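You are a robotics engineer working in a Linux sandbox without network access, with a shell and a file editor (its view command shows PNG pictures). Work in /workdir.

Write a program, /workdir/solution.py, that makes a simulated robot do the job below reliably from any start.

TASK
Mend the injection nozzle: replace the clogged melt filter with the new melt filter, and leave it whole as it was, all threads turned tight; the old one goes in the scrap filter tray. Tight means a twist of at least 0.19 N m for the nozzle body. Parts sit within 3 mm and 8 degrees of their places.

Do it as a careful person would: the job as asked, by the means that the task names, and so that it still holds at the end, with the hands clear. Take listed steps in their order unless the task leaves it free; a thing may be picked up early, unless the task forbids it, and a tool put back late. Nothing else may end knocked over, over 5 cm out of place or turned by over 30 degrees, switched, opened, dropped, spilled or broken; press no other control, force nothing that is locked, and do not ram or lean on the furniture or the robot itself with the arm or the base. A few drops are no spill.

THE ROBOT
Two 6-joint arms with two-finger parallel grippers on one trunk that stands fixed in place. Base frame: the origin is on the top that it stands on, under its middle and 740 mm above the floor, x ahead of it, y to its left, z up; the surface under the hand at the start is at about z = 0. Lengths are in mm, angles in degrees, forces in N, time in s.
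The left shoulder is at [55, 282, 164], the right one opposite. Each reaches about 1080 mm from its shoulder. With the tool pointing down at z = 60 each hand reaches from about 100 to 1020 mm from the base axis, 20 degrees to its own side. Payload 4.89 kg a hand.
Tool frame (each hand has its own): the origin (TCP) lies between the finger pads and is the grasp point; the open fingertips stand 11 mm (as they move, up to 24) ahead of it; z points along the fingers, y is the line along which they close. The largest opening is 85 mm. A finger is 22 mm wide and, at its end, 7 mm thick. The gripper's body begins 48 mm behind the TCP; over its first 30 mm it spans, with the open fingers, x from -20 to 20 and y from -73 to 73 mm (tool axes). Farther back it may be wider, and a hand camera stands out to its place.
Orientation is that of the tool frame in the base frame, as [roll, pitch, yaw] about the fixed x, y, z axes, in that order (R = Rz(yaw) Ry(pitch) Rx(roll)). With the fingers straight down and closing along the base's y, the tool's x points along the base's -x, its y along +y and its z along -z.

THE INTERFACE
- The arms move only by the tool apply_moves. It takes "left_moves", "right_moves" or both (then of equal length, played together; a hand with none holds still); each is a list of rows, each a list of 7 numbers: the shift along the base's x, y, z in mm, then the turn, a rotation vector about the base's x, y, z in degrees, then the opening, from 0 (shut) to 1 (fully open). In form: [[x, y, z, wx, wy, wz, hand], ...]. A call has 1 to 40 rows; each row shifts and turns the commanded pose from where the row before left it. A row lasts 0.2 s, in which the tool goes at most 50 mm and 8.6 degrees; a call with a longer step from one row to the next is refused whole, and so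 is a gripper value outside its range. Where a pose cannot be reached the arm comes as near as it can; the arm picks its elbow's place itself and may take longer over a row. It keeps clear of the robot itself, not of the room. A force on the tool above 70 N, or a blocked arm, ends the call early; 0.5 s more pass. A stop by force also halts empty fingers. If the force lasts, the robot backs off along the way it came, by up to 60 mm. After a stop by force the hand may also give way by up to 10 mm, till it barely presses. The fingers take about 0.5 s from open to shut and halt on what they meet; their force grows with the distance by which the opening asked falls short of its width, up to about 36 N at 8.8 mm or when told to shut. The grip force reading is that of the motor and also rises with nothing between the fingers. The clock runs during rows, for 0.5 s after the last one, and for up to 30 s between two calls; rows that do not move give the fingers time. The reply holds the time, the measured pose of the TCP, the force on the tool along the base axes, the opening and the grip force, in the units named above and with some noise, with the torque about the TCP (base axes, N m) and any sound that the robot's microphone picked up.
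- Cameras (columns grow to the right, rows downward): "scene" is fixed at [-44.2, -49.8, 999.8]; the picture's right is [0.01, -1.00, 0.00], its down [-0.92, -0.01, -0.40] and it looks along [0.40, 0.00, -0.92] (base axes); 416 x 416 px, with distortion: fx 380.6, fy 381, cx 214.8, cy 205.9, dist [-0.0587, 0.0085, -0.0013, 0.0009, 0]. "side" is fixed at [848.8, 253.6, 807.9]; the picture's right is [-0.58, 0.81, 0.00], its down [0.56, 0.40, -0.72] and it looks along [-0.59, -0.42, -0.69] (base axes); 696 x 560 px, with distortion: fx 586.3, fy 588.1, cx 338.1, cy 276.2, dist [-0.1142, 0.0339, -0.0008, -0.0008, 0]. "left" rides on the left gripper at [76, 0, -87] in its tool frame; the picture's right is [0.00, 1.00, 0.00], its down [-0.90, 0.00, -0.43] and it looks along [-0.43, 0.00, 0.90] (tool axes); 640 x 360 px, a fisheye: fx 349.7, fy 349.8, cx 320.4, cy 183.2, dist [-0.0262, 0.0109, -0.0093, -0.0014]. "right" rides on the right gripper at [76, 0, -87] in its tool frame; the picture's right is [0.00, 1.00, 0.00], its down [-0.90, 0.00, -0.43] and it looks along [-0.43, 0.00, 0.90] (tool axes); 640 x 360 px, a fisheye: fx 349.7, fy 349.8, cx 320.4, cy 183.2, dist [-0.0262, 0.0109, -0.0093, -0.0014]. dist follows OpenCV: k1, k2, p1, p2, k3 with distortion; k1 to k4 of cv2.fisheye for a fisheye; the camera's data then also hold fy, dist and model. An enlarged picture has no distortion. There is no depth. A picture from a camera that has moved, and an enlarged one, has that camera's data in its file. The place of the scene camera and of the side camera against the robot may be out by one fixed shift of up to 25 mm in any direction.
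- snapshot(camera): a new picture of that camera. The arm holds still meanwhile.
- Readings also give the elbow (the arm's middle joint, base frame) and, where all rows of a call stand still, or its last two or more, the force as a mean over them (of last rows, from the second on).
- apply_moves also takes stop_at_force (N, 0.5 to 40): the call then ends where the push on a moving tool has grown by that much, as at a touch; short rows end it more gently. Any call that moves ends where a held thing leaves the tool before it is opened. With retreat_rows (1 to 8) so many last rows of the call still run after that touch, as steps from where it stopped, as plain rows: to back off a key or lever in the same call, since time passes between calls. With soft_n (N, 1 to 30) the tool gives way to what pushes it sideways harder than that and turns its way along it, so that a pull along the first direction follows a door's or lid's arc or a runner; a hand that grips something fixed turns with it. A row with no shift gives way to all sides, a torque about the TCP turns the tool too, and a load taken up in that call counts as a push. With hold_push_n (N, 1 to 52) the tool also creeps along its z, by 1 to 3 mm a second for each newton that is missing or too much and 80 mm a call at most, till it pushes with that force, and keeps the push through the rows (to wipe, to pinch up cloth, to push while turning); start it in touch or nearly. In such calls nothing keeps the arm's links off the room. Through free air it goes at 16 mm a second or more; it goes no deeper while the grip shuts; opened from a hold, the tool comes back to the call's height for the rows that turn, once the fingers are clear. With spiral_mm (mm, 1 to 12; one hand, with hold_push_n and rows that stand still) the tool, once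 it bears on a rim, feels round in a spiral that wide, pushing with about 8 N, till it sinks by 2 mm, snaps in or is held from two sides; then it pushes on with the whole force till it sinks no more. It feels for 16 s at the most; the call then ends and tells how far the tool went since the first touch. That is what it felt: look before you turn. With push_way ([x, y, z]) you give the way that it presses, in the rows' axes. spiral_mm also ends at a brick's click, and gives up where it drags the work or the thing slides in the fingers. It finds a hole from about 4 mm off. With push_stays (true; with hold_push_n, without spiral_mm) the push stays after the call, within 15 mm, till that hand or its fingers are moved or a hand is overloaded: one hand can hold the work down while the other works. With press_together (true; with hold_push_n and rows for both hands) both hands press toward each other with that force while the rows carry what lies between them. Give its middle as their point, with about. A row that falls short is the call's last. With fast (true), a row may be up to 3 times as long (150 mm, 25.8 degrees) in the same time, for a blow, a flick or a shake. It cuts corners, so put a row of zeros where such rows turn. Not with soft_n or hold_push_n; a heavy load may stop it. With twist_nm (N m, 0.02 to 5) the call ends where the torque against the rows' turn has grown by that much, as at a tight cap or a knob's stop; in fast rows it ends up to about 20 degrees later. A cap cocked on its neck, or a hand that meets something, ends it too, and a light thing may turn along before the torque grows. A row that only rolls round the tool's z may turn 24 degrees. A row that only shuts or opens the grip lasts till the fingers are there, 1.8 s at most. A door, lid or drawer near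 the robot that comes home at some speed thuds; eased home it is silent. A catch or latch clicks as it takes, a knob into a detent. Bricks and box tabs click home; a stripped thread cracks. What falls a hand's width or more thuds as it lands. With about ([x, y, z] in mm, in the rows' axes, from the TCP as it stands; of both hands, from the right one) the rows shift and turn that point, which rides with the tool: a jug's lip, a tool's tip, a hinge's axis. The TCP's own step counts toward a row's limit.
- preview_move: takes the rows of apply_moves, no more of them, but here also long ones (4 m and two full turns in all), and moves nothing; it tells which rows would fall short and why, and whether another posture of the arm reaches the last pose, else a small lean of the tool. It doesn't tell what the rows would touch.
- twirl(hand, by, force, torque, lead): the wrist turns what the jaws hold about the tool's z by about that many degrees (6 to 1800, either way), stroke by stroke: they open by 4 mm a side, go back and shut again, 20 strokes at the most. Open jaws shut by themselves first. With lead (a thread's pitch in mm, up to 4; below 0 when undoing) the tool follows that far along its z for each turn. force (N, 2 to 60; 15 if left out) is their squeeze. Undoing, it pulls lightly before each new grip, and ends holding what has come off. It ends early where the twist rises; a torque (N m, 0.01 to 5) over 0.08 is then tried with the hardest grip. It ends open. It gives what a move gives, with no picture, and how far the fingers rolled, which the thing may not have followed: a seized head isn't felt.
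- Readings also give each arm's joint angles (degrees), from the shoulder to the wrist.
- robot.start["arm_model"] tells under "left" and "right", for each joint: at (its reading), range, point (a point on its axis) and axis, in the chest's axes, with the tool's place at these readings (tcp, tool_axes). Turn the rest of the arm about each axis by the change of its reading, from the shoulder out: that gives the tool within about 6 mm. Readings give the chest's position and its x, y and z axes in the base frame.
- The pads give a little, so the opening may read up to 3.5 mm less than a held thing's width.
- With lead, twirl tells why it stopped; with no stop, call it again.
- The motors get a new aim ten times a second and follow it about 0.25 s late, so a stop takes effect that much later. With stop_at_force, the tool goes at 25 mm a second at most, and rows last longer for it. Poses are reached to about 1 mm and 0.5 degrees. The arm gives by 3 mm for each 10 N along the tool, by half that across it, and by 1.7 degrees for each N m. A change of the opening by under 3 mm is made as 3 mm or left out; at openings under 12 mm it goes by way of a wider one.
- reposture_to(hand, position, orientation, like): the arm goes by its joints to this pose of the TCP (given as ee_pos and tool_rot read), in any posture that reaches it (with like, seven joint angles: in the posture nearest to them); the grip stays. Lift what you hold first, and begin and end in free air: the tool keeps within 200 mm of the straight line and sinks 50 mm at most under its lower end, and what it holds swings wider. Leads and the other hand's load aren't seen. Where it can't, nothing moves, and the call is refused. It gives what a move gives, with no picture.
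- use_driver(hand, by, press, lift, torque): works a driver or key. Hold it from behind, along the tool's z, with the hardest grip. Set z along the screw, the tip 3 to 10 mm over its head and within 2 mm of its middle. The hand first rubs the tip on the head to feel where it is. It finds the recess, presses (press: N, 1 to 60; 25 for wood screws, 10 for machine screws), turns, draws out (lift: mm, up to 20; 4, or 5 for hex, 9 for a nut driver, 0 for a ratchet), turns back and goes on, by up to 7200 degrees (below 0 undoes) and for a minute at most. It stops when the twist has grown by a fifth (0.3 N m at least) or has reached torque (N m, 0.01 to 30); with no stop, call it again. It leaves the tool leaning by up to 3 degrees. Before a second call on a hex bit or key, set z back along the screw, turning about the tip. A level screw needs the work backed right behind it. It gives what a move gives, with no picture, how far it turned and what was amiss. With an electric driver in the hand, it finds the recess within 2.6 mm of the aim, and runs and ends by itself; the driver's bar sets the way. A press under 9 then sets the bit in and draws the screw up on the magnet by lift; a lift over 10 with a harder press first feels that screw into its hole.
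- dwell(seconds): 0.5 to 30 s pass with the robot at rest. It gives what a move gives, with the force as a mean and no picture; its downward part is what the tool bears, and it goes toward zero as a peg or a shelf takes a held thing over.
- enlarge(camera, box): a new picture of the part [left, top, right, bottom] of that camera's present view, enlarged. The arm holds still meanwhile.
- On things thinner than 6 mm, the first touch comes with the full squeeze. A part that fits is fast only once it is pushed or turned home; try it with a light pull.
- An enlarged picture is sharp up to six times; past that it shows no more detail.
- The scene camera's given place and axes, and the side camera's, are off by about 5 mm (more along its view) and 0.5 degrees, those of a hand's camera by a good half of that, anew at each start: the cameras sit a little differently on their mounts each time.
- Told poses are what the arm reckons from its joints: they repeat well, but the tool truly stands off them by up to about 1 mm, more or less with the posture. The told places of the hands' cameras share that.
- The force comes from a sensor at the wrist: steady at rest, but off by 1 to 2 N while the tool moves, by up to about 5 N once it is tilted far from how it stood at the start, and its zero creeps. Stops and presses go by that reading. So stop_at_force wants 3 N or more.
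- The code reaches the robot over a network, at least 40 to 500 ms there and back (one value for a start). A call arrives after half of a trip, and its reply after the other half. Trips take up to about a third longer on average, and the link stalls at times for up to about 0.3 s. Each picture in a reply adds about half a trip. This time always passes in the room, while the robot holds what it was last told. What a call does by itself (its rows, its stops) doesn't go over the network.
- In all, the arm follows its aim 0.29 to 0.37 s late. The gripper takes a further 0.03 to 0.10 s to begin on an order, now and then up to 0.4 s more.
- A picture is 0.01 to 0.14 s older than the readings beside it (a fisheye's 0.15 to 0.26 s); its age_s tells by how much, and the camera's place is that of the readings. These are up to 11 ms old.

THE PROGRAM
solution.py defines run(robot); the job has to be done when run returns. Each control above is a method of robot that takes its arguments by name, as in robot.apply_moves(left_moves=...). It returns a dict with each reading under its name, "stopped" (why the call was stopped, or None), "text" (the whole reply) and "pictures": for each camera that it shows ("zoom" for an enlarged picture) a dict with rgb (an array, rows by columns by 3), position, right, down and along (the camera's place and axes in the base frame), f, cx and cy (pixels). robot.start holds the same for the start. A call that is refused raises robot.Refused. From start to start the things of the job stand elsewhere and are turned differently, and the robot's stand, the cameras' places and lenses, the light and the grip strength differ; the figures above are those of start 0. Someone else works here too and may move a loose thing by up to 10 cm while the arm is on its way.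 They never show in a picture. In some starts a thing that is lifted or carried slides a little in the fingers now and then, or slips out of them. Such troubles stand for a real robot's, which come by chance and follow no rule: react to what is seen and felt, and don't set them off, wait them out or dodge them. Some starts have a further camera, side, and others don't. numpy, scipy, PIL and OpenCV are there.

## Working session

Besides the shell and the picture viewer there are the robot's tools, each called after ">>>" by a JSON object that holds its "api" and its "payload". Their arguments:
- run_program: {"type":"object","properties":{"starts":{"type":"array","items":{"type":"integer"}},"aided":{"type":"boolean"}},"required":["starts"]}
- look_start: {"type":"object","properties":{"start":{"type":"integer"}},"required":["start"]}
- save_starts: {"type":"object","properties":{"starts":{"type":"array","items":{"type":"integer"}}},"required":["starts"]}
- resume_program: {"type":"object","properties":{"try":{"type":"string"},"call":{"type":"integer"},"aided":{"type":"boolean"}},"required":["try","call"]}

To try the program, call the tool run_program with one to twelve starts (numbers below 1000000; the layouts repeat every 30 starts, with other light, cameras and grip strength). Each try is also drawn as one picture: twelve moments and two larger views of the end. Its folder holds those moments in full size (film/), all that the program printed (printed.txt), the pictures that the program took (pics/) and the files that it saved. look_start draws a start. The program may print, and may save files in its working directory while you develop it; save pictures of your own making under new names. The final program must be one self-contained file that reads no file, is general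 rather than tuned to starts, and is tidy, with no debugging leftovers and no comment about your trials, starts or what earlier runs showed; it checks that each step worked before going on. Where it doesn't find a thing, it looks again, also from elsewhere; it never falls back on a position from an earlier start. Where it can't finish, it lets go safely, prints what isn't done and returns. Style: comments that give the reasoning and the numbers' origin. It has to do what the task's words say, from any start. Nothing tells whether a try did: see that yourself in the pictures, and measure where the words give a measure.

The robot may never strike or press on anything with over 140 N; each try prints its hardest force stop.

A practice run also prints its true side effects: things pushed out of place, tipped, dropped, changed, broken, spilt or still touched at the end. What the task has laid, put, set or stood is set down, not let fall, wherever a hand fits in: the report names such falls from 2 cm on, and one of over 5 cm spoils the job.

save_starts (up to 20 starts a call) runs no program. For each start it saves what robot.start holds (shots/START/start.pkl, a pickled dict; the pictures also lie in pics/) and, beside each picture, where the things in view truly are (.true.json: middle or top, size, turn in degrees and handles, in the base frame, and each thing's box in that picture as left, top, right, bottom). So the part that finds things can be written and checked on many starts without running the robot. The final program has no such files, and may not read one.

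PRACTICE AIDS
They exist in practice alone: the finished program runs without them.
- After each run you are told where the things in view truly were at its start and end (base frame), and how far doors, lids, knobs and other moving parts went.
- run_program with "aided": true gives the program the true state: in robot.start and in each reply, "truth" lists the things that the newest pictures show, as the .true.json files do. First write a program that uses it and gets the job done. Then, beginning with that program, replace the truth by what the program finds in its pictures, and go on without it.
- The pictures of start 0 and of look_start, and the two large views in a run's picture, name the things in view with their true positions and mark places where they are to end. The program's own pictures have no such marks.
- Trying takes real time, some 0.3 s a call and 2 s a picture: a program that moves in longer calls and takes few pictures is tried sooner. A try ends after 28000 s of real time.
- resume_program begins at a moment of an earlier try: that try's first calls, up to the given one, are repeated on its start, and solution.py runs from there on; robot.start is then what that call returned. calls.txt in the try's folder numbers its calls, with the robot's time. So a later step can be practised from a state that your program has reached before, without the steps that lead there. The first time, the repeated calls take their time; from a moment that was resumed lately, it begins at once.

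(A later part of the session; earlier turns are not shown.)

```bash
cd /workdir && cat build.sh && wc -l src/*.py && cat src/a_base.py src/d_arm.py
```

```text
#!/bin/sh
# ./build.sh [extra files]; with no extra files the log lines are stripped
cd /workdir/src
if [ -z "$1" ]; then cat a_base.py b_flat.py c_round.py d_arm.py e_cell.py f_look.py g_job.py | grep -v '^ *log(' > ../solution.py
else cat a_base.py b_flat.py c_round.py d_arm.py e_cell.py f_look.py g_job.py "$@" > ../solution.py; fi
python3 -m py_compile ../solution.py
  150 src/a_base.py
   90 src/b_flat.py
  214 src/c_round.py
  274 src/d_arm.py
  171 src/e_cell.py
  227 src/f_look.py
  439 src/g_job.py
   37 src/x1.py
   75 src/z_dev.py
   48 src/z_res.py
 1725 total
import contextlib
import itertools
import math

import cv2
import numpy as np
from scipy.optimize import least_squares
from scipy.spatial.transform import Rotation

UP = np.array([0.0, 0.0, 1.0])


class Failed(Exception):
    """A step that could not be done; the text says which."""


def turn(axis, degrees):
    """Rotation matrices about one base axis, for one angle or an array of them."""
    a = np.radians(np.asarray(degrees, float))
    i, j = {"x": (1, 2), "y": (2, 0), "z": (0, 1)}[axis]
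    m = np.zeros(a.shape + (3, 3)) + np.eye(3)
    m[..., i, i] = m[..., j, j] = np.cos(a)
    m[..., j, i] = np.sin(a)
    m[..., i, j] = -np.sin(a)
    return m


def wrap(degrees, period=360.0):
    return (degrees + period / 2) % period - period / 2


def bearing(axis):
    """Compass direction of a unit vector, and its angle from the upright."""
    return np.degrees([math.atan2(axis[1], axis[0]), math.acos(axis[2])])


def ramp(x, low, high):
    return np.clip((x - low) / (high - low), 0.0, 1.0)


def grid(*axes):
    """Every combination of the given values, one per row."""
    return np.stack(np.meshgrid(*axes, indexing="ij"), -1).reshape(-1, len(axes)).astype(float)


def span(reach, step):
    n = int(round(reach / step))
    return np.arange(-n, n + 1) * float(step)


class View:
    """A picture and the camera that took it."""

    def __init__(self, data, trim=np.zeros(6)):
        self.data = data
        self.rgb = np.asarray(data["rgb"])
        self.clear = np.ones(self.rgb.shape[:2], np.float32)
        self.maps, self.edge_maps = {}, {}
        self.retrim(trim)

    def retrim(self, trim):
        """Correct the told place of the camera: a shift (mm) and a turn (degrees) in its own axes."""
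        axes = np.column_stack([self.data[k] for k in ("right", "down", "along")]).astype(float)
        self.origin = np.asarray(self.data["position"], float) + axes @ trim[:3]
        self.axes = axes @ Rotation.from_rotvec(trim[3:], degrees=True).as_matrix()

    def pixels(self, points):
        d = self.data
        p = (np.asarray(points, np.float32) - self.origin.astype(np.float32)) @ self.axes.astype(np.float32)
        x, y, z = p[..., 0], p[..., 1], np.maximum(p[..., 2], 1.0)
        k = [float(c) for c in d.get("dist", ())]
        if d.get("model") == "fisheye":
            r = np.maximum(np.hypot(x, y), 1e-6)
            t = np.arctan2(r, z)
            s = np.minimum(t * t, 1.5)
            gain = t * (1 + s * (k[0] + s * (k[1] + s * (k[2] + s * k[3])))) / r
            a, b = x * gain, y * gain
        else:
            a, b = x / z, y / z
            if k:
                s = np.minimum(a * a + b * b, 1.5)  # the polynomial folds back far outside the picture
                gain = 1 + s * (k[0] + s * (k[1] + s * k[4]))
                a, b = (a * gain + 2 * k[2] * a * b + k[3] * (s + 2 * a * a),
                        b * gain + 2 * k[3] * a * b + k[2] * (s + 2 * b * b))
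        return np.stack([d["f"] * a + d["cx"], d.get("fy", d["f"]) * b + d["cy"]], -1).astype(np.float32)

    def scale(self, point):
        """Pixels per mm at a point."""
        offset = np.asarray(point, float) - self.origin
        return self.data["f"] / (np.linalg.norm(offset) if self.data.get("model") else offset @ self.axes[:, 2])

    def hide(self, centres, radii):
        """Mark what these balls cover as not worth looking at."""
        depth = (centres - self.origin) @ self.axes[:, 2]
        uv = self.pixels(centres)
        sizes = self.data["f"] * radii / np.maximum(depth, 1)
        for (u, v), size in zip(uv[depth > 30], sizes[depth > 30]):
            cv2.circle(self.clear, (int(u), int(v)), int(size), 0, -1)

    @staticmethod
    def read(image, uv):
        """Values of an image at pixel positions of shape (rows, columns, 2); 0 outside it."""
        return np.concatenate([cv2.remap(image, np.ascontiguousarray(uv[i:i + 30000]), None, cv2.INTER_LINEAR)
                               for i in range(0, len(uv), 30000)])  # the most rows that OpenCV takes

    def colour(self, name):
        """How well each pixel fits a material, 0 to 1.

        Log ratios of the channels do not change with exposure or shadow. In (red/green, green/blue)
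        the teal paint lies near (-0.7, 0.05), the red tray near (1.5, 0.2), paper near (0.03, 0.05)
        and the brown table near (0.28, 0.45); the ramps lie about halfway between these.
        """
        if not self.maps:
            r, g, b = np.log(cv2.GaussianBlur(self.rgb.astype(np.float32), (0, 0), 0.8) + 6).transpose(2, 0, 1)
            rg, gb = r - g, g - b
            brown = (rg > 0.12) & (rg < 0.55) & (gb > 0.22) & (gb < 0.8)
            rg0, gb0, g0 = (np.median(c[brown]) if brown.mean() > 0.02 else c0
                            for c, c0 in ((rg, 0.28), (gb, 0.45), (g, 4.6)))
            # The table is the widest brown thing in view, so it also tells the colour cast.
            rg, gb = rg - rg0 + 0.28, gb - gb0 + 0.45
            lit = ramp(g - g0, -1.5, -1.0)
            self.maps.update(
                redness=rg,
                white=ramp(b - g0 + gb0, 0.1, 0.8) * ramp(-np.abs(rg + gb - 0.2), -0.5, -0.3),
                teal=ramp(-rg, 0.08, 0.3) * ramp(gb, -0.35, -0.15) * ramp(g0 - g, -0.3, 0.0),
                red=ramp(rg, 0.65, 0.95) * ramp(-gb, -0.9, -0.6),
                paper=ramp(-np.abs(rg + gb - 0.1), -0.4, -0.25) * ramp(g - g0, -0.4, 0.0),
                table=ramp(-np.hypot(rg - 0.28, 0.7 * (gb - 0.45)), -0.26, -0.14) * lit)
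            self.maps["foreign"] = 1 - np.max([self.maps[k] for k in ("table", "teal", "red")], 0)
        return self.maps[name].astype(np.float32, copy=False)

    def edges(self, blur):
        """Edge map as (cos, sin) of twice the gradient's angle, scaled from 0 (flat) to 1 (a stark edge)."""
        blur = 0.7 * 1.15 ** round(math.log(max(blur / 0.7, 1), 1.15))
        if blur not in self.edge_maps:
            self.edge_maps = dict(list(self.edge_maps.items())[-4:])  # they are large, so few are kept
            image = np.log(cv2.GaussianBlur(self.rgb.astype(np.float32), (0, 0), blur) + 12)
            gx, gy = (cv2.Sobel(image, cv2.CV_32F, *order) * (blur / 8) for order in ((1, 0), (0, 1)))
            xx, yy, xy = (gx * gx).sum(2), (gy * gy).sum(2), (gx * gy).sum(2)
            strength = np.sqrt(xx + yy) + 1e-6
            gain = 1 / (strength * (strength + 0.08))  # a step of about 12 % in brightness counts half
            self.edge_maps[blur] = np.dstack([(xx - yy) * gain, 2 * xy * gain]).astype(np.float32)
        return self.edge_maps[blur]

    def along_edges(self, points, tangents, blur):
        """Agreement (-1 to 1) of the picture's edges with lines through points, and how far each is in sight."""
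        uv = self.pixels(points)
        du, dv = np.moveaxis(self.pixels(points + 0.3 * tangents) - uv, -1, 0)
        cos, sin = np.moveaxis(self.read(self.edges(blur), uv), -1, 0)
        return (cos * (dv * dv - du * du) - sin * 2 * du * dv) / (du * du + dv * dv + 1e-9), self.read(self.clear, uv)


# A pose of a hand is (x, y, z, yaw, tilt). At yaw 0 the fingers point down and close along y, with the
# camera toward -x. The tilt is about the closing line, so the pads stay upright on a standing part.

TILTS = (0, 10, -10, 20, -20, 30, -30, 40, -40, 50, -50)


def tool_axes(poses):
    poses = np.asarray(poses, float)
    return turn("z", poses[..., 3]) @ turn("y", poses[..., 4]) @ np.diag([-1.0, 1.0, -1.0])


def at_height(poses, z):
    poses = np.array(poses, float)
    poses[..., 2] = z
    return poses


def backed(poses, distance):
    """Poses drawn back along the fingers."""
    poses = np.array(poses, float)
    poses[..., :3] -= np.asarray(distance)[..., None] * tool_axes(poses)[..., 2]
    return poses


def sampled(corners, step):
    """Poses along straight lines, at most step mm and 7.5 degrees apart (a row may turn 8.6)."""
    path = [np.array(corners[:1], float)]
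    for a, b in zip(corners, corners[1:]):
        rows = max(np.linalg.norm((b - a)[:3]) / step, np.linalg.norm((b - a)[3:]) / 7.5)
        path.append(np.linspace(a, b, math.ceil(rows) + 1)[1:])
    return np.vstack(path)


def placed(points, place):
    """Points of a thing in the base frame, for its place (x, y, yaw)."""
    return np.asarray(points, float) @ turn("z", place[2]).T + (place[0], place[1], 0)


def fingertips(opening):
    """How far the fingertips stand ahead of the TCP: they swing on an arc, from 24 mm shut to 11 mm open."""
    return 24 - 13 * (opening / 85) ** 2.5


def gripper_balls(opening):
    """Balls (x, y, z, radius) in the tool frame that enclose the fingers (the first 12), hand and camera."""
    tip = fingertips(opening)
    finger = [(x, opening / 2 + 3.5, tip - back, 5) for x in (-6, 6) for back in (5, 15, 27)]
    links = [(0, opening / 2 + 10, tip - 44, 15), (0, 44 + 0.11 * opening, -56, 20), (0, 22, -74, 25)]
    rest = [(0, 0, -112, 44), (0, 0, -150, 42), (0, 0, -195, 42), (83, 0, -98, 24), (55, 0, -122, 15),
            (-42, 0, -105, 26)]
    return np.array([(x, side * y, z, r) for x, y, z, r in finger + links for side in (1, -1)] + rest, float)


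def ball_gap(centres, radii, other_centres, other_radii):
    """Least gap between two sets of balls, for each pose."""
    centres, radii, other_centres, other_radii = map(np.float32, (centres, radii, other_centres, other_radii))
    squares = ((centres ** 2).sum(-1)[..., None] + (other_centres ** 2).sum(-1)[..., None, :]
               - 2 * centres @ other_centres.swapaxes(-1, -2))
    return (np.sqrt(np.maximum(squares, 0)) - radii[:, None] - other_radii).min((-1, -2))


class Solid:
    """A box whose upright edges are rounded by a radius; with no length and width it is a cylinder."""

    def __init__(self, centre, half, radius=0.0, axes=np.eye(3)):
        self.centre, self.half, self.radius, self.axes = np.array(centre, float), np.array(half, float), radius, axes

    def distance(self, points):
        q = np.abs((points - self.centre) @ self.axes) - self.half
        level = np.linalg.norm(np.maximum(q[..., :2], 0), axis=-1) + np.minimum(q[..., :2].max(-1), 0) - self.radius
        return np.hypot(np.maximum(level, 0), np.maximum(q[..., 2], 0)) + np.minimum(np.maximum(level, q[..., 2]), 0)

    def balls(self, step):
        """Centres of balls that fill the solid."""
        reach = self.half + (self.radius, self.radius, 0)
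        points = self.centre + grid(*[np.linspace(-r, r, int(2 * r / step) + 2) for r in reach]) @ self.axes.T
        return points[self.distance(points) < 1]


def post(xy, radius, height):
    return Solid((xy[0], xy[1], height / 2), (0, 0, height / 2), radius)


def block(place, half_u, half_v, height):
    return Solid((place[0], place[1], height / 2), (half_u, half_v, height / 2), axes=turn("z", place[2]))


class Grip:
    """How a part sits in the hand that has shut on it at a pose."""

    def __init__(self, part, pose, width):
        if part.reversible and part.axis @ tool_axes(pose)[:, 2] > 0:
            part.foot, part.axis = part.top, -part.axis
        axis = turn("z", -pose[3]) @ part.axis
        lean = math.degrees(math.atan2(axis[0], axis[2]))
        self.part, self.width = part, width
        self.tilt = pose[4] - lean  # of the hand, when the part is upright
        self.offset = turn("y", -lean) @ turn("z", -pose[3]) @ (pose[:3] - part.foot) * (1, 0, 1)  # foot to TCP
        self.yaw = part.yaw - pose[3]
        rim = np.array([turn("z", a) @ (part.radius - 4, 0, h) for a in range(0, 360, 45) for h in (4, 16, 28)])
        self.balls = np.column_stack([(rim - self.offset) @ tool_axes([0, 0, 0, 0, self.tilt]), np.full(len(rim), 4)])

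    def pose(self, xy, z, yaw):
        """The pose of the hand, at a yaw, that has the part upright with its foot at (xy, z)."""
        return np.array([*(turn("z", yaw) @ self.offset + (xy[0], xy[1], z)), yaw, self.tilt])

    def foot(self, pose):
        return pose[:3] - turn("z", pose[3]) @ turn("y", pose[4] - self.tilt) @ self.offset


class Hand:
    """One arm with its gripper and camera. Link lengths are those of robot.start["arm_model"]."""

    def __init__(self, robot, side):
        self.robot, self.side = robot, side
        self.sign = 1 if side == "right" else -1
        self.shoulder = np.array([60.0, -420.0 * self.sign, 164.0])
        self.update(robot.start)
        self.opening = min(self.width, 85.0)
        self.lens = robot.start["pictures"][side]
        self.lens_frame = self.axes, self.pose[:3]
        self.trim = np.zeros(6)
        self.grip = None

    def update(self, reply):
        position = np.array(reply[self.side + "_ee_pos"], float)
        self.axes = Rotation.from_euler("xyz", reply[self.side + "_tool_rot"], degrees=True).as_matrix()
        yaw = math.degrees(math.atan2(-self.axes[0, 1], self.axes[1, 1]))
        along = turn("z", -yaw) @ self.axes[:, 2]
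        self.pose = self.unwound([*position, yaw, math.degrees(math.atan2(-along[0], -along[2]))])
        self.force = np.array(reply[self.side + "_wrist_force"], float)
        self.torque = np.array(reply[self.side + "_wrist_torque"], float)
        self.width = reply[self.side + "_width"]

    def heading(self, points):
        """Direction of the arm's plane for a wrist over these points: the wrist sits 134 mm inward of it."""
        d = np.asarray(points, float)[..., :2] - self.shoulder[:2]
        aside = np.arcsin(np.minimum(134 / np.linalg.norm(d, axis=-1), 1))
        return np.degrees(np.arctan2(d[..., 1], d[..., 0]) - self.sign * aside)

    def unwound(self, poses):
        """The same poses with the yaw that the last joint, good for less than a full turn, would take."""
        poses = np.array(poses, float)
        heading = self.heading(poses[..., :3] - 242 * tool_axes(poses)[..., 2])
        poses[..., 3] = heading + wrap(poses[..., 3] - heading)
        return poses

    def body(self, poses, tool):
        """Balls (centres, radii) round the arm and its tool at each pose, and the slack to its own limits."""
        axes = tool_axes(poses)
        wrist = poses[:, :3] - 242 * axes[..., 2]
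        heading = self.heading(wrist)
        ahead, left = (turn("z", heading)[..., i] for i in (0, 1))
        inward = self.sign * left
        link = np.cross(axes[..., 2], left)
        link /= np.linalg.norm(link, axis=1, keepdims=True)
        knuckle = wrist - 100 * link
        fore_end = knuckle - 127 * inward
        out, up = ((fore_end - self.shoulder) * ahead).sum(1), fore_end[:, 2] - self.shoulder[2]
        reach = np.hypot(out, up)
        rise = np.arctan2(up, out) + np.arccos(np.clip((425 ** 2 + reach ** 2 - 392 ** 2) / (850 * reach), -1, 1))
        elbow = self.shoulder + 425 * (np.cos(rise)[:, None] * ahead + np.sin(rise)[:, None] * UP)
        roll = np.degrees(np.arctan2(-(axes[..., 1] * link).sum(1), -(axes[..., 0] * link).sum(1)))
        roll = poses[:, 3] - heading + wrap(roll - poses[:, 3] + heading)
        root = self.shoulder + 138 * inward
        top = np.broadcast_to(self.shoulder, root.shape)
        housing = (fore_end - elbow) / 6  # at both its joints the forearm is much thicker than between them
        chains = [(top - 130 * UP, top, 3, 70), (top, root, 3, 62), (root, elbow + 138 * inward, 8, 54),
                  (elbow + 138 * inward, elbow, 3, 72), (elbow + 7 * inward, fore_end, 16, 41),
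                  (elbow, elbow + housing, 3, 68), (fore_end - housing, fore_end, 3, 63),
                  (fore_end, knuckle, 5, 44), (knuckle, wrist, 4, 44)]
        centres = np.concatenate([np.linspace(a, b, n, axis=1) for a, b, n, _ in chains]
                                 + [poses[:, None, :3] + tool[:, :3] @ axes.transpose(0, 2, 1)], 1)
        radii = np.concatenate([np.full(n, radius) for *_, n, radius in chains] + [tool[:, 3]])
        # The controller keeps the tool up to 29 mm farther than these balls from the arm's own column,
        # shoulder and upper arm, which are the first 14.
        own = ball_gap(centres[:, -len(tool):], tool[:, 3], centres[:, :14], radii[:14]) - 24
        # The links reach 817 mm, and fold until the wrist is 155 mm from the shoulder. The last joint
        # turns 175 degrees either way, and the wrist cannot come over the shoulder.
        return centres, radii, np.min([815 - reach, reach - 155, 172 - np.abs(roll), own,
                                       np.linalg.norm((wrist - self.shoulder)[:, :2], axis=1) - 160], 0)

    def tool(self, wider=0):
        """Balls round the gripper, as it is now or opened wider, and round its load."""
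        balls = gripper_balls(max(self.opening, self.width) + wider)
        return np.vstack([balls, self.grip.balls]) if self.grip else balls

    def yaws(self, point, swing=0):
        """Yaws to try at a point; those that take about a given swing of the wrist come first."""
        yaws = np.arange(-165, 166, 15.0)
        now = self.pose[3] - self.heading(self.pose)
        return self.heading(point) + yaws[np.argsort(np.abs(np.abs(yaws - now) - swing) + 0.2 * np.abs(yaws))]

    def facing(self, point, tilts=TILTS, swing=0):
        """Poses that have the TCP at a point, the plainest first."""
        return np.array([(*point, yaw, tilt) for tilt in tilts for yaw in self.yaws(point, swing)])

    def rests(self):
        """Poses in which this arm waits high up, ahead of its shoulder or swung to either side."""
        return [np.array([*(self.shoulder + turn("z", h) @ (470, 134 * self.sign, 0))[:2], 440, h, 0])
                for h in self.sign * np.array([0, -45, -90, 25])]

    def rows(self, steps):
        return [[*map(float, step), self.opening / 85] for step in steps]

    def steps(self, path):
        """Shifts and turns that lead through poses from where the hand is measured to be."""
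        places = np.vstack([self.pose[:3], path[:, :3]])
        axes = np.concatenate([self.axes[None], tool_axes(path)])
        turns = Rotation.from_matrix(axes[1:] @ axes[:-1].transpose(0, 2, 1)).as_rotvec(degrees=True)
        return np.hstack([np.diff(places, axis=0), turns])

    def send(self, steps, still=0, **options):
        """Play steps, then so many rows at rest; returns why they were stopped, or None."""
        rows = self.rows(list(steps) + [np.zeros(6)] * still)
        for start in range(0, len(rows), 40):
            reply = self.robot.apply_moves(**{self.side + "_moves": rows[start:start + 40]}, **options)
            self.update(reply)
            if reply["stopped"]:
                return reply["stopped"]
        return None

    def follow(self, corners, step, still=2, **options):
        path = sampled([self.pose, *corners], step)[1:]
        return self.send(self.steps(path), still, **options) if len(path) else None

    def can_follow(self, corners):
        """Whether the controller, which has its own margins, would take this way."""
        path = sampled([self.pose, *corners], 40)
        path = path[::-math.ceil(len(path) / 40)][::-1]
        return "fall short" not in self.robot.preview_move(**{self.side + "_moves": self.rows(self.steps(path))})["text"]

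    def settle(self, goal):
        """Take out what is left of an error; the joints do not follow steps under about 0.4 mm."""
        for _ in range(2):
            if (np.abs(self.pose - goal) > (0.5, 0.5, 1, 1, 0.5)).any():
                self.follow([goal], 10)

    def roll(self, degrees, lead, step, still=0, **options):
        """Turn about the upright, anticlockwise from above if positive, rising by lead mm a turn."""
        rows = max(1, math.ceil(abs(degrees) / step))
        return self.send([np.array([0, 0, lead / 360, 0, 0, 1]) * degrees / rows] * rows, still, **options)

    def jaws(self, *openings):
        """Go through these openings in mm; a row that only changes the grip lasts till the fingers are there."""
        self.opening = openings[-1]
        rows = [[0.0] * 6 + [min(opening / 85, 1.0)] for opening in openings]
        self.update(self.robot.apply_moves(**{self.side + "_moves": rows + rows[-1:]}))

    def masked(self, picture):
        """A view from this hand's camera, with the fingers and their load marked as hiding what is behind."""
        view = View(picture, self.trim)
        balls = np.vstack([gripper_balls(self.width)[:18]] + ([self.grip.balls] if self.grip else []))
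        view.hide(self.pose[:3] + balls[:, :3] @ self.axes.T, 1.25 * balls[:, 3])
        return view

    def glance(self):
        return self.masked(self.robot.snapshot(camera=self.side)["pictures"][self.side])

    def close_up(self, points, margin):
        """An enlarged picture of some points with a margin in mm round them."""
        axes, position = self.lens_frame
        moved = self.axes @ axes.T
        camera = {**self.lens, **{k: moved @ self.lens[k] for k in ("right", "down", "along")},
                  "position": self.pose[:3] + moved @ (self.lens["position"] - position)}
        view = View(camera, self.trim)
        uv = view.pixels(points)
        height, width = view.rgb.shape[:2]
        half = np.clip(np.ptp(uv, axis=0).max() / 2 + margin * view.scale(np.mean(points, 0)), 40, height / 2)
        u, v = np.clip((uv.min(0) + uv.max(0)) / 2, half, (width - half, height - half))
        box = [int(u - half), int(v - half), int(u + half), int(v + half)]
        return self.masked(self.robot.enlarge(camera=self.side, box=box)["pictures"]["zoom"])
```

```bash
cd /workdir && cat src/e_cell.py
```

```text
COMFORT = 12.0  # mm of clearance beyond which one way is as good as another
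STUB_TOP = 58.0  # the threaded stub on the fixture, which the filter stands in
TRAY_FLOOR = 4.0
CARRY = 15.0  # a part crosses the table this low, so that it comes to little harm if it slips


class NoRoom(Failed):
    """No pose or way was found in which the arm clears everything."""


class Cell:
    """What stands where, and how the arms get about among it."""

    def __init__(self, robot):
        self.robot = robot
        self.hands = [Hand(robot, "left"), Hand(robot, "right")]  # the one that works at the fixture comes first
        # The palm is 48 mm behind the TCP and must clear the tip; the fingertips reach 24 mm ahead
        # and must clear the hexagon, the stub and the table. That fixes the grip heights.
        self.band = Part("heater band", BAND, width=43, radius=27, height=32, grip=26, waist=22, rest=62, seat=62,
                         reversible=True)
        self.body = Part("nozzle body", BODY, width=35, radius=24, height=90, grip=63, waist=47, rest=46, seat=40)
        self.old, self.new = (Part(name, FILTER, width=18, radius=9, height=46, grip=43, waist=25, rest=42, seat=42,
                                   reversible=True) for name in ("clogged filter", "new filter"))
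        self.parts = [self.band, self.body, self.old, self.new]
        self.plate = self.tray = self.leaflet = self.block = None  # each as (x, y, yaw)
        self.floor = 0.0  # the tool stays above this, which is raised while things are unaccounted for
        self.margin = 0.0  # added to the arms' distance from each other and from their limits

    def other(self, hand):
        return self.hands[hand is self.hands[0]]

    def mounted(self, part):
        return part.foot is not None and part.foot[2] > 35 and np.linalg.norm(part.foot[:2] - self.plate[:2]) < 5

    def in_tray(self, part):
        offset = (part.middle - (*self.tray[:2], 0)) @ turn("z", self.tray[2])
        return (np.abs(offset) < (60, 40, 32)).all()

    def stack_top(self):
        """Height of the highest thing on the fixture's axis."""
        return max([STUB_TOP] + [part.top[2] for part in self.parts if self.mounted(part)])

    def fittings(self):
        """The solids on or in which a part can come to rest: the fixture's plate and clamps, and the tray."""
        solids = [] if self.plate is None else [block(self.plate, 62, 42, 14), block(self.plate, 44, 22, 34)]
        return solids + [block((*placed([u, v, 0], self.tray)[:2], self.tray[2]), du, dv, 25)
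                         for u, v, du, dv in ((62, 0, 3, 45), (-62, 0, 3, 45), (0, 42, 65, 3), (0, -42, 65, 3))
                         if self.tray is not None]

    def obstacles(self, ignore=()):
        """The other known solids. To ignore "stack" is to ignore the stub and all that is on it."""
        solids = [post((0, 0), 55, 100), post((-35, 0), 45, 900)]  # the camera mast between the arms
        if self.plate is not None:
            solids += [post(self.plate, 28, 40)] + ([] if "stack" in ignore else [post(self.plate, 14, STUB_TOP)])
        if self.block is not None:
            solids += [block(self.block, 46, 21, 18)]
        if self.leaflet is not None:  # the sheet, and the prop behind it
            axes = turn("z", self.leaflet[2])
            solids += [Solid(placed(on_board([(210, 152)])[0], self.leaflet), (213, 5, 154), axes=axes @ turn("x", -30)),
                       Solid(placed([0, 45, 75], self.leaflet), (115, 55, 75), axes=axes)]
        return solids + [part.solid() for part in self.parts if part.foot is not None and part not in ignore
                         and not ("stack" in ignore and self.mounted(part))]

    def distance(self, points, ignore=()):
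        """From each point to the nearest known solid."""
        return np.min([solid.distance(points) for solid in self.fittings() + self.obstacles(ignore)], 0)

    def room(self, hand, poses, tool, ignore=(), waits=None, skim=COMFORT - 3):
        """Least clearance of an arm with its tool at each pose (rows), for each pose of the other arm (columns)."""
        centres, radii, slack = hand.body(poses, tool)
        # The table's height is known far better than anything on it, so at rest 3 mm over it is room enough.
        lowest = (centres[:, -len(tool):, 2] - tool[:, 3]).min(1) - self.floor + skim
        alone = np.min([slack - self.margin, lowest, (self.distance(centres, ignore) - radii).min(1)], 0)
        return np.minimum(np.minimum(alone[:, None], self.apart(hand, centres, radii, waits)), COMFORT)

    def apart(self, hand, centres, radii, waits=None):
        """Clearance between the arms; the controller wants about 35 mm more than these balls show."""
        other = self.other(hand)
        others, other_radii, _ = other.body(np.array(waits or [other.pose] + other.rests()), gripper_balls(85))
        return np.column_stack([ball_gap(centres, radii, balls, other_radii) for balls in others]) - 35 - self.margin

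    def choose(self, hand, options, tool, ignore=()):
        """Of options, each a row of poses, the first with room to spare or else the roomiest."""
        options = hand.unwound(options) if len(options) else np.zeros((0, 1, 5))
        best, most = None, -1.0
        for some in np.array_split(options, options[..., 0].size // 500 + 1):
            if len(some) and most < COMFORT - 1:
                room = self.room(hand, some.reshape(-1, 5), tool, ignore)
                room = room.reshape(*some.shape[:2], -1).min(1).max(1)
                if room.max() > most + 1:
                    best, most = some[np.argmax(room > room.max() - 0.5)], room.max()
        if best is None:
            raise NoRoom("there is no room for the %s arm" % hand.side)
        return best

    def routes(self, hand, goal):
        """Ways to a pose, the shortest (with a load, the lowest) first; then detours drawn at random."""
        def cost(route):
            route = np.array(route)
            weights = 1 + (route[1:, 2] + route[:-1, 2]) / 40 if hand.grip else 1
            return (np.linalg.norm(np.diff(route, axis=0)[:, :3], axis=1) * weights).sum()

        start = hand.pose
        ends = [(at_height(start, max(rise, start[2])), at_height(goal, max(fall, goal[2])))
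                for rise, fall in itertools.product((0, 80, 120, 170, 220, 300, 360), repeat=2)]
        plain = []
        for a, b in ends:  # up, across or round the shoulder, and down
            middle = (a + b) / 2
            out = np.array([a, middle, b])[:, :2] - hand.shoulder[:2]
            radii = np.linalg.norm(out, axis=1)
            middle[:2] += out[1] * ((radii[0] + radii[2]) / (2 * radii[1]) - 1)
            plain += [(start, a, b, goal), (start, a, middle, b, goal)]
        for share in np.linspace(0.1, 0.9, 9) if hand.grip else []:  # level, with one step up or down
            step = start + share * (goal - start)
            plain.append((start, at_height(step, start[2]), at_height(step, goal[2]), goal))
        yield from sorted({np.round(route, 1).tobytes(): route for route in plain}.values(), key=cost)
        chance = np.random.default_rng(0)
        for size in np.linspace(0.2, 1, 300):
            a, b = ends[chance.integers(len(ends))]
            via = [a + share * (b - a) + size * chance.normal(0, (90, 90, 70, 50, 15)) for share in (0.3, 0.7)]
            yield start, a, *via, b, goal

    def travel(self, hand, goal, then=(), make_way=True):
        """Go to a pose by a clear way. The other arm makes way for that, and for the poses that then follow."""
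        other = self.other(hand)
        waits = [other.pose] + (other.rests() if make_way else [])
        tool = hand.tool()
        later = self.apart(hand, *hand.body(np.array([goal, *then]), tool)[:2], waits).min(0)
        start, end = self.room(hand, np.array([hand.pose, goal]), tool, (), waits, 0)
        need = min(max(start.max(), 6), np.minimum(end, later).max()) - 1
        most = -np.inf
        for tries, route in enumerate(self.routes(hand, goal)):
            path = sampled(route, 12)
            # A cramped start is forgiven, as long as the room grows by a millimetre with each step.
            credit = np.maximum(need + 1 - start.max() - np.arange(len(path)), 0)
            room = np.minimum((self.room(hand, path, tool, (), waits, 0) + credit[:, None]).min(0), later)
            if room.max() > most + 0.5:
                most, way, wait = room.max(), route[1:], np.argmax(room > room.max() - 0.5)
            if most >= need or (tries > 110 and most > 4):
                break
        log("travel", hand.side, goal, "room", most, "need", need, "tries", tries, "wait", wait, "start", start.max())
        if most < -1:
            raise NoRoom("there is no clear way for the %s arm" % hand.side)
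        if wait:
            try:
                self.travel(other, waits[wait], make_way=False)
            except NoRoom:  # this arm is in the way of that, so it steps aside first
                self.travel(hand, hand.rests()[0], make_way=False)
                self.travel(other, waits[wait], make_way=False)
                return self.travel(hand, goal, then, make_way=False)
        if not hand.can_follow([*way, *then[:1]]):
            raise NoRoom("the %s arm cannot go the way that was planned" % hand.side)
        stopped = hand.follow(way, 20 if hand.grip else 40)
        self.check_load(hand)
        if stopped or np.abs(hand.pose - goal).max() > 6:
            raise Failed("the %s arm did not get where it was sent (%s)" % (hand.side, stopped or "it fell short"))

    def draw_back(self, hand, z):
        """Take an empty hand up toward height z: straight up or, near the end of its reach, along its fingers."""
        rise = z - hand.pose[2]
        if rise > 5:
            options = [[pose] for way in rise * np.array([1, 0.7, 0.4])
                       for pose in (hand.pose + (0, 0, way, 0, 0), backed(hand.pose, way))]
            hand.follow(self.choose(hand, options, hand.tool(), self.parts + ["stack"]), 15)

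    @staticmethod
    def check_load(hand):
        if hand.grip and abs(hand.width - hand.grip.width) > 3:
            raise Failed("the %s left the fingers" % hand.grip.part.name)
```

```bash
cd /workdir && cat src/g_job.py
```

```text
class Handling(Looking):
    """Picking the parts up and putting them down."""

    def grasps(self, hand, part, tilts=TILTS):
        """Poses in which a hand can take a part, the best first."""
        if not part.lying:
            return hand.facing(part.foot + part.grip * UP, tilts)
        # Best is a slant toward the part's top by half the turn that will stand it up. The leading corner
        # of the pads goes past the part's axis, down to 2.5 mm over what the part lies on.
        axes = [part.axis, -part.axis] if part.reversible and part.axis[2] < 0.3 else [part.axis]
        poses = []
        for share, depth, side, axis in itertools.product((0.5, 0.4, 0.6, 0, -0.25, 0.25, -0.5),
                                                          (min(part.width / 2 - 2.5, 15), 4), (1, -1), axes):
            toward, lean = bearing(axis)
            slant = toward + 90 * (1 - side), side * share * lean
            corner = part.middle + (part.waist - part.height / 2) * axis - depth * UP
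            ahead = tool_axes([0, 0, 0, *slant]) @ (-11 * np.sign(slant[1]), 0, fingertips(part.width))
            poses.append((*(at_height(corner, max(corner[2], 2.5)) - ahead), *slant))
        return np.array(poses)

    def fetch(self, part, plans, hands=None):
        """Pick a part up. plans(hand) gives options, each a grasp and the poses that must be possible after it."""
        for _ in range(4):
            for hand in [] if part.lying else hands or self.hands[:1]:
                try:
                    return self.pick(hand, part, plans)
                except NoRoom:
                    continue
            self.ferry(part)
        raise NoRoom("the %s cannot be taken as it has to be" % part.name)

    def ferry(self, part):
        """Move a part, by whichever hand and grasp will do, to stand on a free spot near the fixture."""
        for hand in self.hands:
            try:
                self.pick(hand, part, lambda hand: self.grasps(hand, part)[:, None])
            except NoRoom:
                continue
            self.lift(hand)
            self.park(hand)
            return self.find_lost()
        raise NoRoom("neither hand reaches the %s" % part.name)

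    def pick(self, hand, part, plans):
        """Look at a part from just over it, go down round it and shut the fingers; returns the hand."""
        opening = part.width + 20
        for _ in range(4):
            options = np.array(plans(hand))
            if not len(options):
                raise NoRoom("the %s cannot be taken where it has to go" % part.name)
            top = self.stack_top() if self.mounted(part) else part.top[2] + part.lying * part.radius
            lifted = options[:, :1] + (0, 0, CARRY + (top - part.foot[2] if self.mounted(part) else 0), 0, 0)
            options = np.concatenate([options, lifted, backed(options[:, :1], top - options[:, :1, 2] + 70)], 1)
            grasp, *later, above = self.choose(hand, options, gripper_balls(opening), [part, "stack"])
            hand.jaws(opening)
            self.travel(hand, above, then=[grasp, *later])
            foot, yaw = part.foot, part.yaw
            if not part.lying and not self.measure(hand, part):
                break
            if np.linalg.norm(part.foot - foot) > 5 or abs(wrap(part.yaw - yaw)) > 12 and part is self.band:
                continue
            grasp[:3] += part.foot - foot
            if not (hand.follow([backed(grasp, top - grasp[2] + 32)], 10, still=0)
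                    or hand.follow([grasp], 5, stop_at_force=8)) and self.shut_on(hand, part, grasp):
                return hand
            hand.jaws(opening)
            hand.follow([above], 10)
            break
        raise self.lose(part, part.foot, "the %s is not where it was" % part.name)

    @staticmethod
    def lose(part, place, why):
        """Note that a part has to be searched for; returns the failure to raise."""
        part.foot, part.lost_at = None, place
        return Failed(why)

    def shut_on(self, hand, part, grasp):
        hand.settle(grasp)
        hand.jaws(0)
        log("took", part.name, hand.width, hand.pose - grasp, hand.force)
        if not -2.5 < hand.width - part.width < (6 if part.lying else 2.5):  # the terminal may stick out sideways
            return False
        hand.grip, part.foot = Grip(part, hand.pose, hand.width), None
        return True

    def let_go(self, hand, xy, z, margin=20):
        """Open in two steps, since a sudden opening can flick a light part."""
        part = hand.grip.part
        part.stand(xy, z)
        part.yaw, hand.grip = hand.pose[3] + hand.grip.yaw, None
        hand.jaws(hand.width + 5, part.width + margin)
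        return part

    def release(self, hand, xy, z):
        """Let go, draw back and see that the part stands where it was left."""
        part = self.let_go(hand, xy, z)
        top = self.stack_top() if self.mounted(part) else part.top[2]
        self.draw_back(hand, top + 70)
        if not self.measure(hand, part):
            raise self.lose(part, part.foot, "the %s did not stay where it was put" % part.name)

    def lift(self, hand):
        """Draw the held part straight up, until it is clear of the fixture or the tray."""
        foot = hand.grip.foot(hand.pose)
        under = np.linalg.norm(foot[:2] - self.plate[:2]) < 5
        height = max(self.stack_top() + COMFORT + 2 if under else CARRY, foot[2] + 15)
        stopped = hand.follow([hand.pose + (0, 0, height - foot[2], 0, 0)], 5, still=0, stop_at_force=30)
        log("lifted", hand.grip.part.name, hand.force, hand.width, stopped)
        self.check_load(hand)
        if stopped:
            raise Failed("the %s is caught as it rises" % hand.grip.part.name)

    def lower(self, hand, z, force):
        """Go down until the held part bears on something; returns how far its foot then is over height z."""
        def over():
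            return hand.grip.foot(hand.pose)[2] - z

        stopped = over() > 12 and hand.follow([hand.pose - (0, 0, over() - 8, 0, 0)], 5, 0, stop_at_force=force + 1)
        stopped = stopped or hand.follow([hand.pose - (0, 0, over() + 7, 0, 0)], 1.5, 0, stop_at_force=force)
        log("lowered", hand.grip.part.name, over(), hand.pose, hand.force, hand.width, bool(stopped))
        self.check_load(hand)
        if not stopped and abs(over()) > 2.5:
            raise NoRoom("the %s found no footing" % hand.grip.part.name)
        return over()

    def set_down(self, hand, z):
        if self.lower(hand, z, 4) > CARRY + 1:
            raise Failed("something is in the way under the %s" % hand.grip.part.name)
        self.release(hand, hand.grip.foot(hand.pose), z)

    def free_spots(self):
        """Bare table near the fixture where the working hand has room to pick a part up, the best first."""
        hand = self.hands[0]
        spots = grid(self.plate[0] + span(300, 15), self.plate[1] + span(300, 15), [0])
        disc = np.array([turn("z", a) @ (r, 0, 0) for a in range(0, 360, 30) for r in (15, 35, 55)], np.float32)
        table = np.max([shown([view], "table", spots[:, None] + disc) for view in self.overview], 0)
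        spots = spots[np.sort(table, 1)[:, 1] > 0.5]
        gap = self.distance(spots + 10 * UP)
        others = [self.plate[:2]] + [part.foot[:2] for part in self.parts if part.foot is not None]
        apart = np.linalg.norm(spots[:, None, :2] - np.array(others), axis=2)
        # 125 mm keeps the camera, which stands out 107 mm, off the other parts at any yaw.
        cost = apart[:, 0] + 5 * np.maximum(125 - apart.min(1), 0) + 5 * np.maximum(55 - gap, 0)
        order = np.argsort(cost)[:150]
        poses = np.array([(x, y, 40, hand.heading((x, y)) + yaw, 0) for x, y, _ in spots[order]
                          for yaw in range(-135, 136, 45)]).reshape(-1, 5)
        if not len(poses):
            raise NoRoom("there is no free spot on the table")
        cramped = (self.room(hand, poses, gripper_balls(63)) < COMFORT - 1).reshape(len(order), -1).mean(1)
        return spots[order[np.argsort(cost[order] + 150 * cramped + 1000 * (cramped == 1))]]

    def park(self, hand):
        """Stand the held part on a free spot of the table."""
        grip = hand.grip
        if abs(grip.tilt) > 60:
            return self.lay_down(hand)
        options = [[grip.pose(spot, z, yaw) for z in (1, CARRY, 100)] for some in np.array_split(self.free_spots(), 15)
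                   for turns in (slice(0, 7), slice(7, None)) for spot in some for yaw in hand.yaws(spot)[turns]]
        down, above, _ = self.choose(hand, options, hand.tool(20))
        log("parking", grip.part.name, down)
        self.travel(hand, above, then=[down])
        self.set_down(hand, 0)

    def lay_down(self, hand):
        """Lay a part that cannot be stood up from this hold on a free spot, turned so that it can from the next."""
        slant = -45 * np.sign(hand.grip.tilt)
        options = [[(x, y, 50, yaw, hand.pose[4]), (x, y, 30, yaw, hand.pose[4]), (x, y, 30, yaw, slant), (x, y, 120, yaw, slant)]
                   for x, y, _ in self.free_spots()[:60] for yaw in hand.yaws((x, y))]
        above, down, *_ = self.choose(hand, options, gripper_balls(hand.width + 20))
        self.travel(hand, above, then=[down])
        self.abandon(hand)

    def mount(self, hand, yaws):
        """Carry the held part over the fixture, at one of some yaws, and lower it until it rests."""
        grip, top, z = hand.grip, self.stack_top(), hand.grip.part.rest
        options = [[grip.pose(self.plate, height, yaw) for height in (top + COMFORT + 2, top + 5, z)] for yaw in yaws]
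        above, near, down = self.choose(hand, options, hand.tool(20), ["stack"])
        self.travel(hand, above, then=[down])
        hand.follow([near], 10, stop_at_force=6)
        hand.settle(near)
        over = self.lower(hand, z, 6)
        for spiral in (3, 5):
            if over > 2.5:  # on a rim, unless the part has slid in the fingers
                hand.send([], still=10, hold_push_n=10, spiral_mm=spiral, push_way=[0, 0, -1])
                self.check_load(hand)
                over = grip.foot(hand.pose)[2] - z
                log("spiral", over, hand.pose - down, hand.force)
        if over > 7:
            raise Failed("the %s does not go home" % grip.part.name)
        self.release(hand, self.plate, z)

    def abandon(self, hand):
        """Give up a hold. If the part is still between the fingers, first bring it down on what is under it."""
        part = hand.grip.part
        part.lost_at, hand.grip = hand.grip.foot(hand.pose), None
        if hand.width > 3:
            hand.follow([at_height(hand.pose, 20)], 1.5, 0, stop_at_force=4)
            hand.jaws(hand.width + 5, part.width + 20)

    def recover(self):
        """After a step has failed: put down what is held, and find what is lost."""
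        for hand in self.hands:
            if hand.grip:
                hand.send([], still=3)
                if abs(hand.width - hand.grip.width) > 3:
                    self.abandon(hand)
                else:
                    self.lift(hand)
                    self.park(hand)
        self.find_lost()

    def find_lost(self):
        for part in self.parts:
            if part.foot is None and part.lost_at is not None:
                self.search(part, part.lost_at, 200)


PITCH = 2.0  # mm a turn
TIGHT = 0.19  # N m


class Job(Handling):
    """The steps. Each begins from wherever its part is, so that it can be tried again."""

    def at_fixture(self, part, z, yaw):
        return np.array([*self.plate[:2], z + part.grip, yaw, 0.0])

    def band_grasps(self):
        """Yaws at which the fingers miss the terminal; first those at which the camera sees it."""
        return [self.band.yaw + side + more for side in (180, 0) for more in (0, 20, -20, 40, -40)]

    def take_off_band(self):
        band = self.band
        if self.mounted(band):
            hand = self.fetch(band, lambda hand: [[self.at_fixture(band, band.foot[2], yaw)] for yaw in self.band_grasps()])
            self.lift(hand)
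            self.park(hand)

    def stroke(self):
        """The lowest and highest yaw between which the hand can turn the body."""
        hand, body = self.hands[0], self.body
        options = [[self.at_fixture(body, body.seat, hand.heading(self.plate) + yaw) for yaw in np.linspace(a, a + size, 21)]
                   for size in (300, 240, 180, 120, 60) for a in np.arange(-150, 151 - size, 30)]
        poses = self.choose(hand, options, gripper_balls(body.width + 20), ["stack"])
        return poses[0, 3], poses[-1, 3]

    def take_body(self, yaw, yaws):
        """Grip the body on its thread, with the other arm clear of a stroke over these yaws."""
        body = self.body
        hand = self.pick(self.hands[0], body, lambda hand: [[self.at_fixture(body, body.foot[2], y) for y in (yaw, *yaws)]])
        return hand

    def regrip(self, hand, yaw, z):
        """Let the body go, turn the wrist back and take it again."""
        body = self.let_go(hand, self.plate, z, margin=12)
        hand.roll(yaw - hand.pose[3], 0, 23)
        grasp = self.at_fixture(body, z, yaw)
        hand.follow([grasp], 10)
        if not self.shut_on(hand, body, grasp):
            raise Failed("the nozzle body cannot be gripped again")

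    def take_off_body(self):
        body = self.body
        if not self.mounted(body):
            return
        low, high = self.stroke()
        z = body.foot[2]
        hand = self.take_body(low, np.linspace(low, high, 7))
        self.body_home = self.body_home if self.body_home is not None else body.yaw
        left = (body.rest - z) / PITCH * 360 + 40
        for _ in range(40):
            if left > 5:
                if hand.pose[3] > high - 5:
                    self.regrip(hand, low, z)
                before = hand.pose[3]
                stopped = hand.roll(min(high - before, left), PITCH, 15, still=1)
                log("undo", left, hand.pose, hand.force, hand.torque, stopped)
                left -= hand.pose[3] - before
                z = min(z + PITCH * (hand.pose[3] - before) / 360, body.rest)
            elif hand.follow([hand.pose + (0, 0, 6, 0, 0)], 1.5, 0, stop_at_force=14):  # 5 N of that is its weight
                self.check_load(hand)
                hand.follow([self.at_fixture(body, z, hand.pose[3])], 5)
                left = 120
            else:
                self.lift(hand)
                return self.park(hand)
        self.let_go(hand, self.plate, z)
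        raise Failed("the nozzle body does not come off its thread")

    def tray_places(self, hand, tilt):
        """Poses that stand the old filter in the tray, in its middle if that can be reached."""
        spots = placed([(u, v, TRAY_FLOOR + self.old.grip) for u in (0, 20, -20, 35, -35) for v in (0, 15, -15)], self.tray)
        poses = np.concatenate([hand.facing(spot, [tilt]) for spot in spots])
        return np.stack([poses, poses + (0, 0, 45, 0, 0)], 1)

    def onward_plans(self, hand, part, places):
        """Options for a filter, which may be turned on the way but must keep its tilt in the hand."""
        options = []
        for tilt in TILTS:
            try:
                place = self.choose(hand, places(hand, tilt), gripper_balls(part.width + 20), [part, "stack"])
            except NoRoom:
                continue
            options += [[grasp, *place] for grasp in self.grasps(hand, part, [tilt])]
        return options

    def scrap_old_filter(self):
        old = self.old
        if self.in_tray(old):
            return
        hand = self.fetch(old, lambda hand: self.onward_plans(hand, old, self.tray_places), self.hands)
        self.lift(hand)
        for _ in range(3):
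            down, above = self.choose(hand, self.tray_places(hand, hand.grip.tilt), hand.tool(20))
            self.travel(hand, above, then=[down])
            view = hand.glance()
            tray, score = find_pattern([view], TRAY, self.tray, 140, np.arange(0, 180, 30), 20)
            there = pattern_score([view], TRAY, self.tray[None])[0]
            log("tray", tray, score, "known", self.tray, there)
            if there > max(0.3, score - 0.2):
                self.set_down(hand, TRAY_FLOOR)
                if self.in_tray(old):
                    return
                raise Failed("the clogged filter is not in the tray")
            self.find_tray([view], self.tray, 140)
        raise Failed("the scrap tray does not stay put")

    def fit_new_filter(self):
        new = self.new

        def places(hand, tilt):
            poses = hand.facing((*self.plate[:2], new.seat + new.grip), [tilt])
            return np.stack([poses, poses + (0, 0, 30, 0, 0)], 1)

        if not self.mounted(new):
            hand = self.fetch(new, lambda hand: self.onward_plans(hand, new, places))
            self.lift(hand)
            self.mount(hand, hand.yaws(self.plate))

    def put_back(self, part, yaws, home):
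        """Take a part at one of yaws() and mount it turned as it was at home."""
        hand = self.fetch(part, lambda hand: [[(*part.foot[:2], part.foot[2] + part.grip, yaw, 0),
                                               self.at_fixture(part, part.rest, yaw + home - part.yaw)] for yaw in yaws(hand)])
        self.lift(hand)
        self.mount(hand, [home - hand.grip.yaw])

    def screw_on_body(self):
        body = self.body
        if not self.mounted(body):
            # The thread takes wherever the body is set on, and is tight some 6 degrees short of three turns later.
            self.put_back(body, lambda hand: hand.yaws(body.foot), self.body_home - 6)
        low, high = self.stroke()
        z = body.foot[2]
        hand = self.take_body(high, np.linspace(low, high, 7))
        zero, slow, twist = hand.torque[2], 0, 0.0
        for _ in range(60):
            if hand.pose[3] < low + 8:
                self.regrip(hand, high, z)
            before = hand.pose[3]
            if slow:  # once the twist has risen, go on in small steps and read it at rest
                hand.roll(-5, PITCH, 2, still=3)
                twist = hand.torque[2] - zero
                slow = slow + 1 if twist > 0.05 or slow < 4 else 0
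            else:
                slow = int(bool(hand.roll(low - before, PITCH, 12, still=2, twist_nm=0.12, soft_n=3)))
            z = max(z + PITCH * (hand.pose[3] - before) / 360, body.seat)
            log("do up", slow, (body.rest - z) * 180, hand.pose, hand.force, hand.torque, twist)
            if twist > 0.15 and z > body.seat + PITCH / 2:  # stiff half a turn or more too soon: cocked
                self.release(hand, self.plate, z)
                self.take_off_body()
                raise Failed("the nozzle body does not run down its thread")
            if twist > 1.5 * TIGHT or slow > 15:
                break
        held = hand.torque[2]
        self.release(hand, self.plate, body.seat)
        log("tight", held - hand.torque[2])
        if held - hand.torque[2] < TIGHT + 0.02:  # the sensor's zero creeps, so compare with the empty hand
            raise Failed("the nozzle body is not tight")

    def slide_on_band(self):
        band = self.band
        if not self.mounted(band):
            self.put_back(band, lambda hand: self.band_grasps(), self.band_home)
        log("band yaw", band.yaw, self.band_home)
        if abs(wrap(band.yaw - self.band_home)) > 4:
            self.take_off_band()
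            raise Failed("the heater band's terminal does not point as it did")

    def stand_clear(self):
        for hand in self.hands:
            if hand.pose[2] < 250:
                self.travel(hand, hand.unwound(hand.rests()[0]))

    def persist(self, step):
        self.margin = 0.0
        for tries_left in range(7, -1, -1):
            try:
                self.recover()
                return step()
            except Failed as why:
                log("FAILED", step.__name__, str(why))
                if not tries_left:
                    raise
                if isinstance(why, NoRoom):  # plan differently next time
                    self.margin = (self.margin + 8) % 24

    def steps(self):
        return [(self.take_off_band, "take the heater band off"),
                (self.take_off_body, "unscrew the nozzle body"),
                (self.scrap_old_filter, "put the clogged filter in the scrap tray"),
                (self.fit_new_filter, "put the new filter in"),
                (self.screw_on_body, "screw the nozzle body on tight"),
                (self.slide_on_band, "put the heater band back"),
                (self.stand_clear, "take the hands clear")]

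    def find_things(self):
        self.survey()
        self.band_home, self.body_home = self.band.yaw, None

    def give_up(self):
        self.floor = self.margin = 0.0
        for hand in self.hands:
            with contextlib.suppress(Failed, self.robot.Refused):
                if hand.grip:
                    self.abandon(hand)
                self.draw_back(hand, 200)


def run(robot):
    job = Job(robot)
    steps = [(job.find_things, "find the things")] + job.steps()
    try:
        while steps:
            job.persist(steps[0][0])
            steps.pop(0)
    except (Failed, robot.Refused) as why:
        print("Stopped because %s. Not done: %s." % (why, "; ".join(words for _, words in steps)))
        job.give_up()
```

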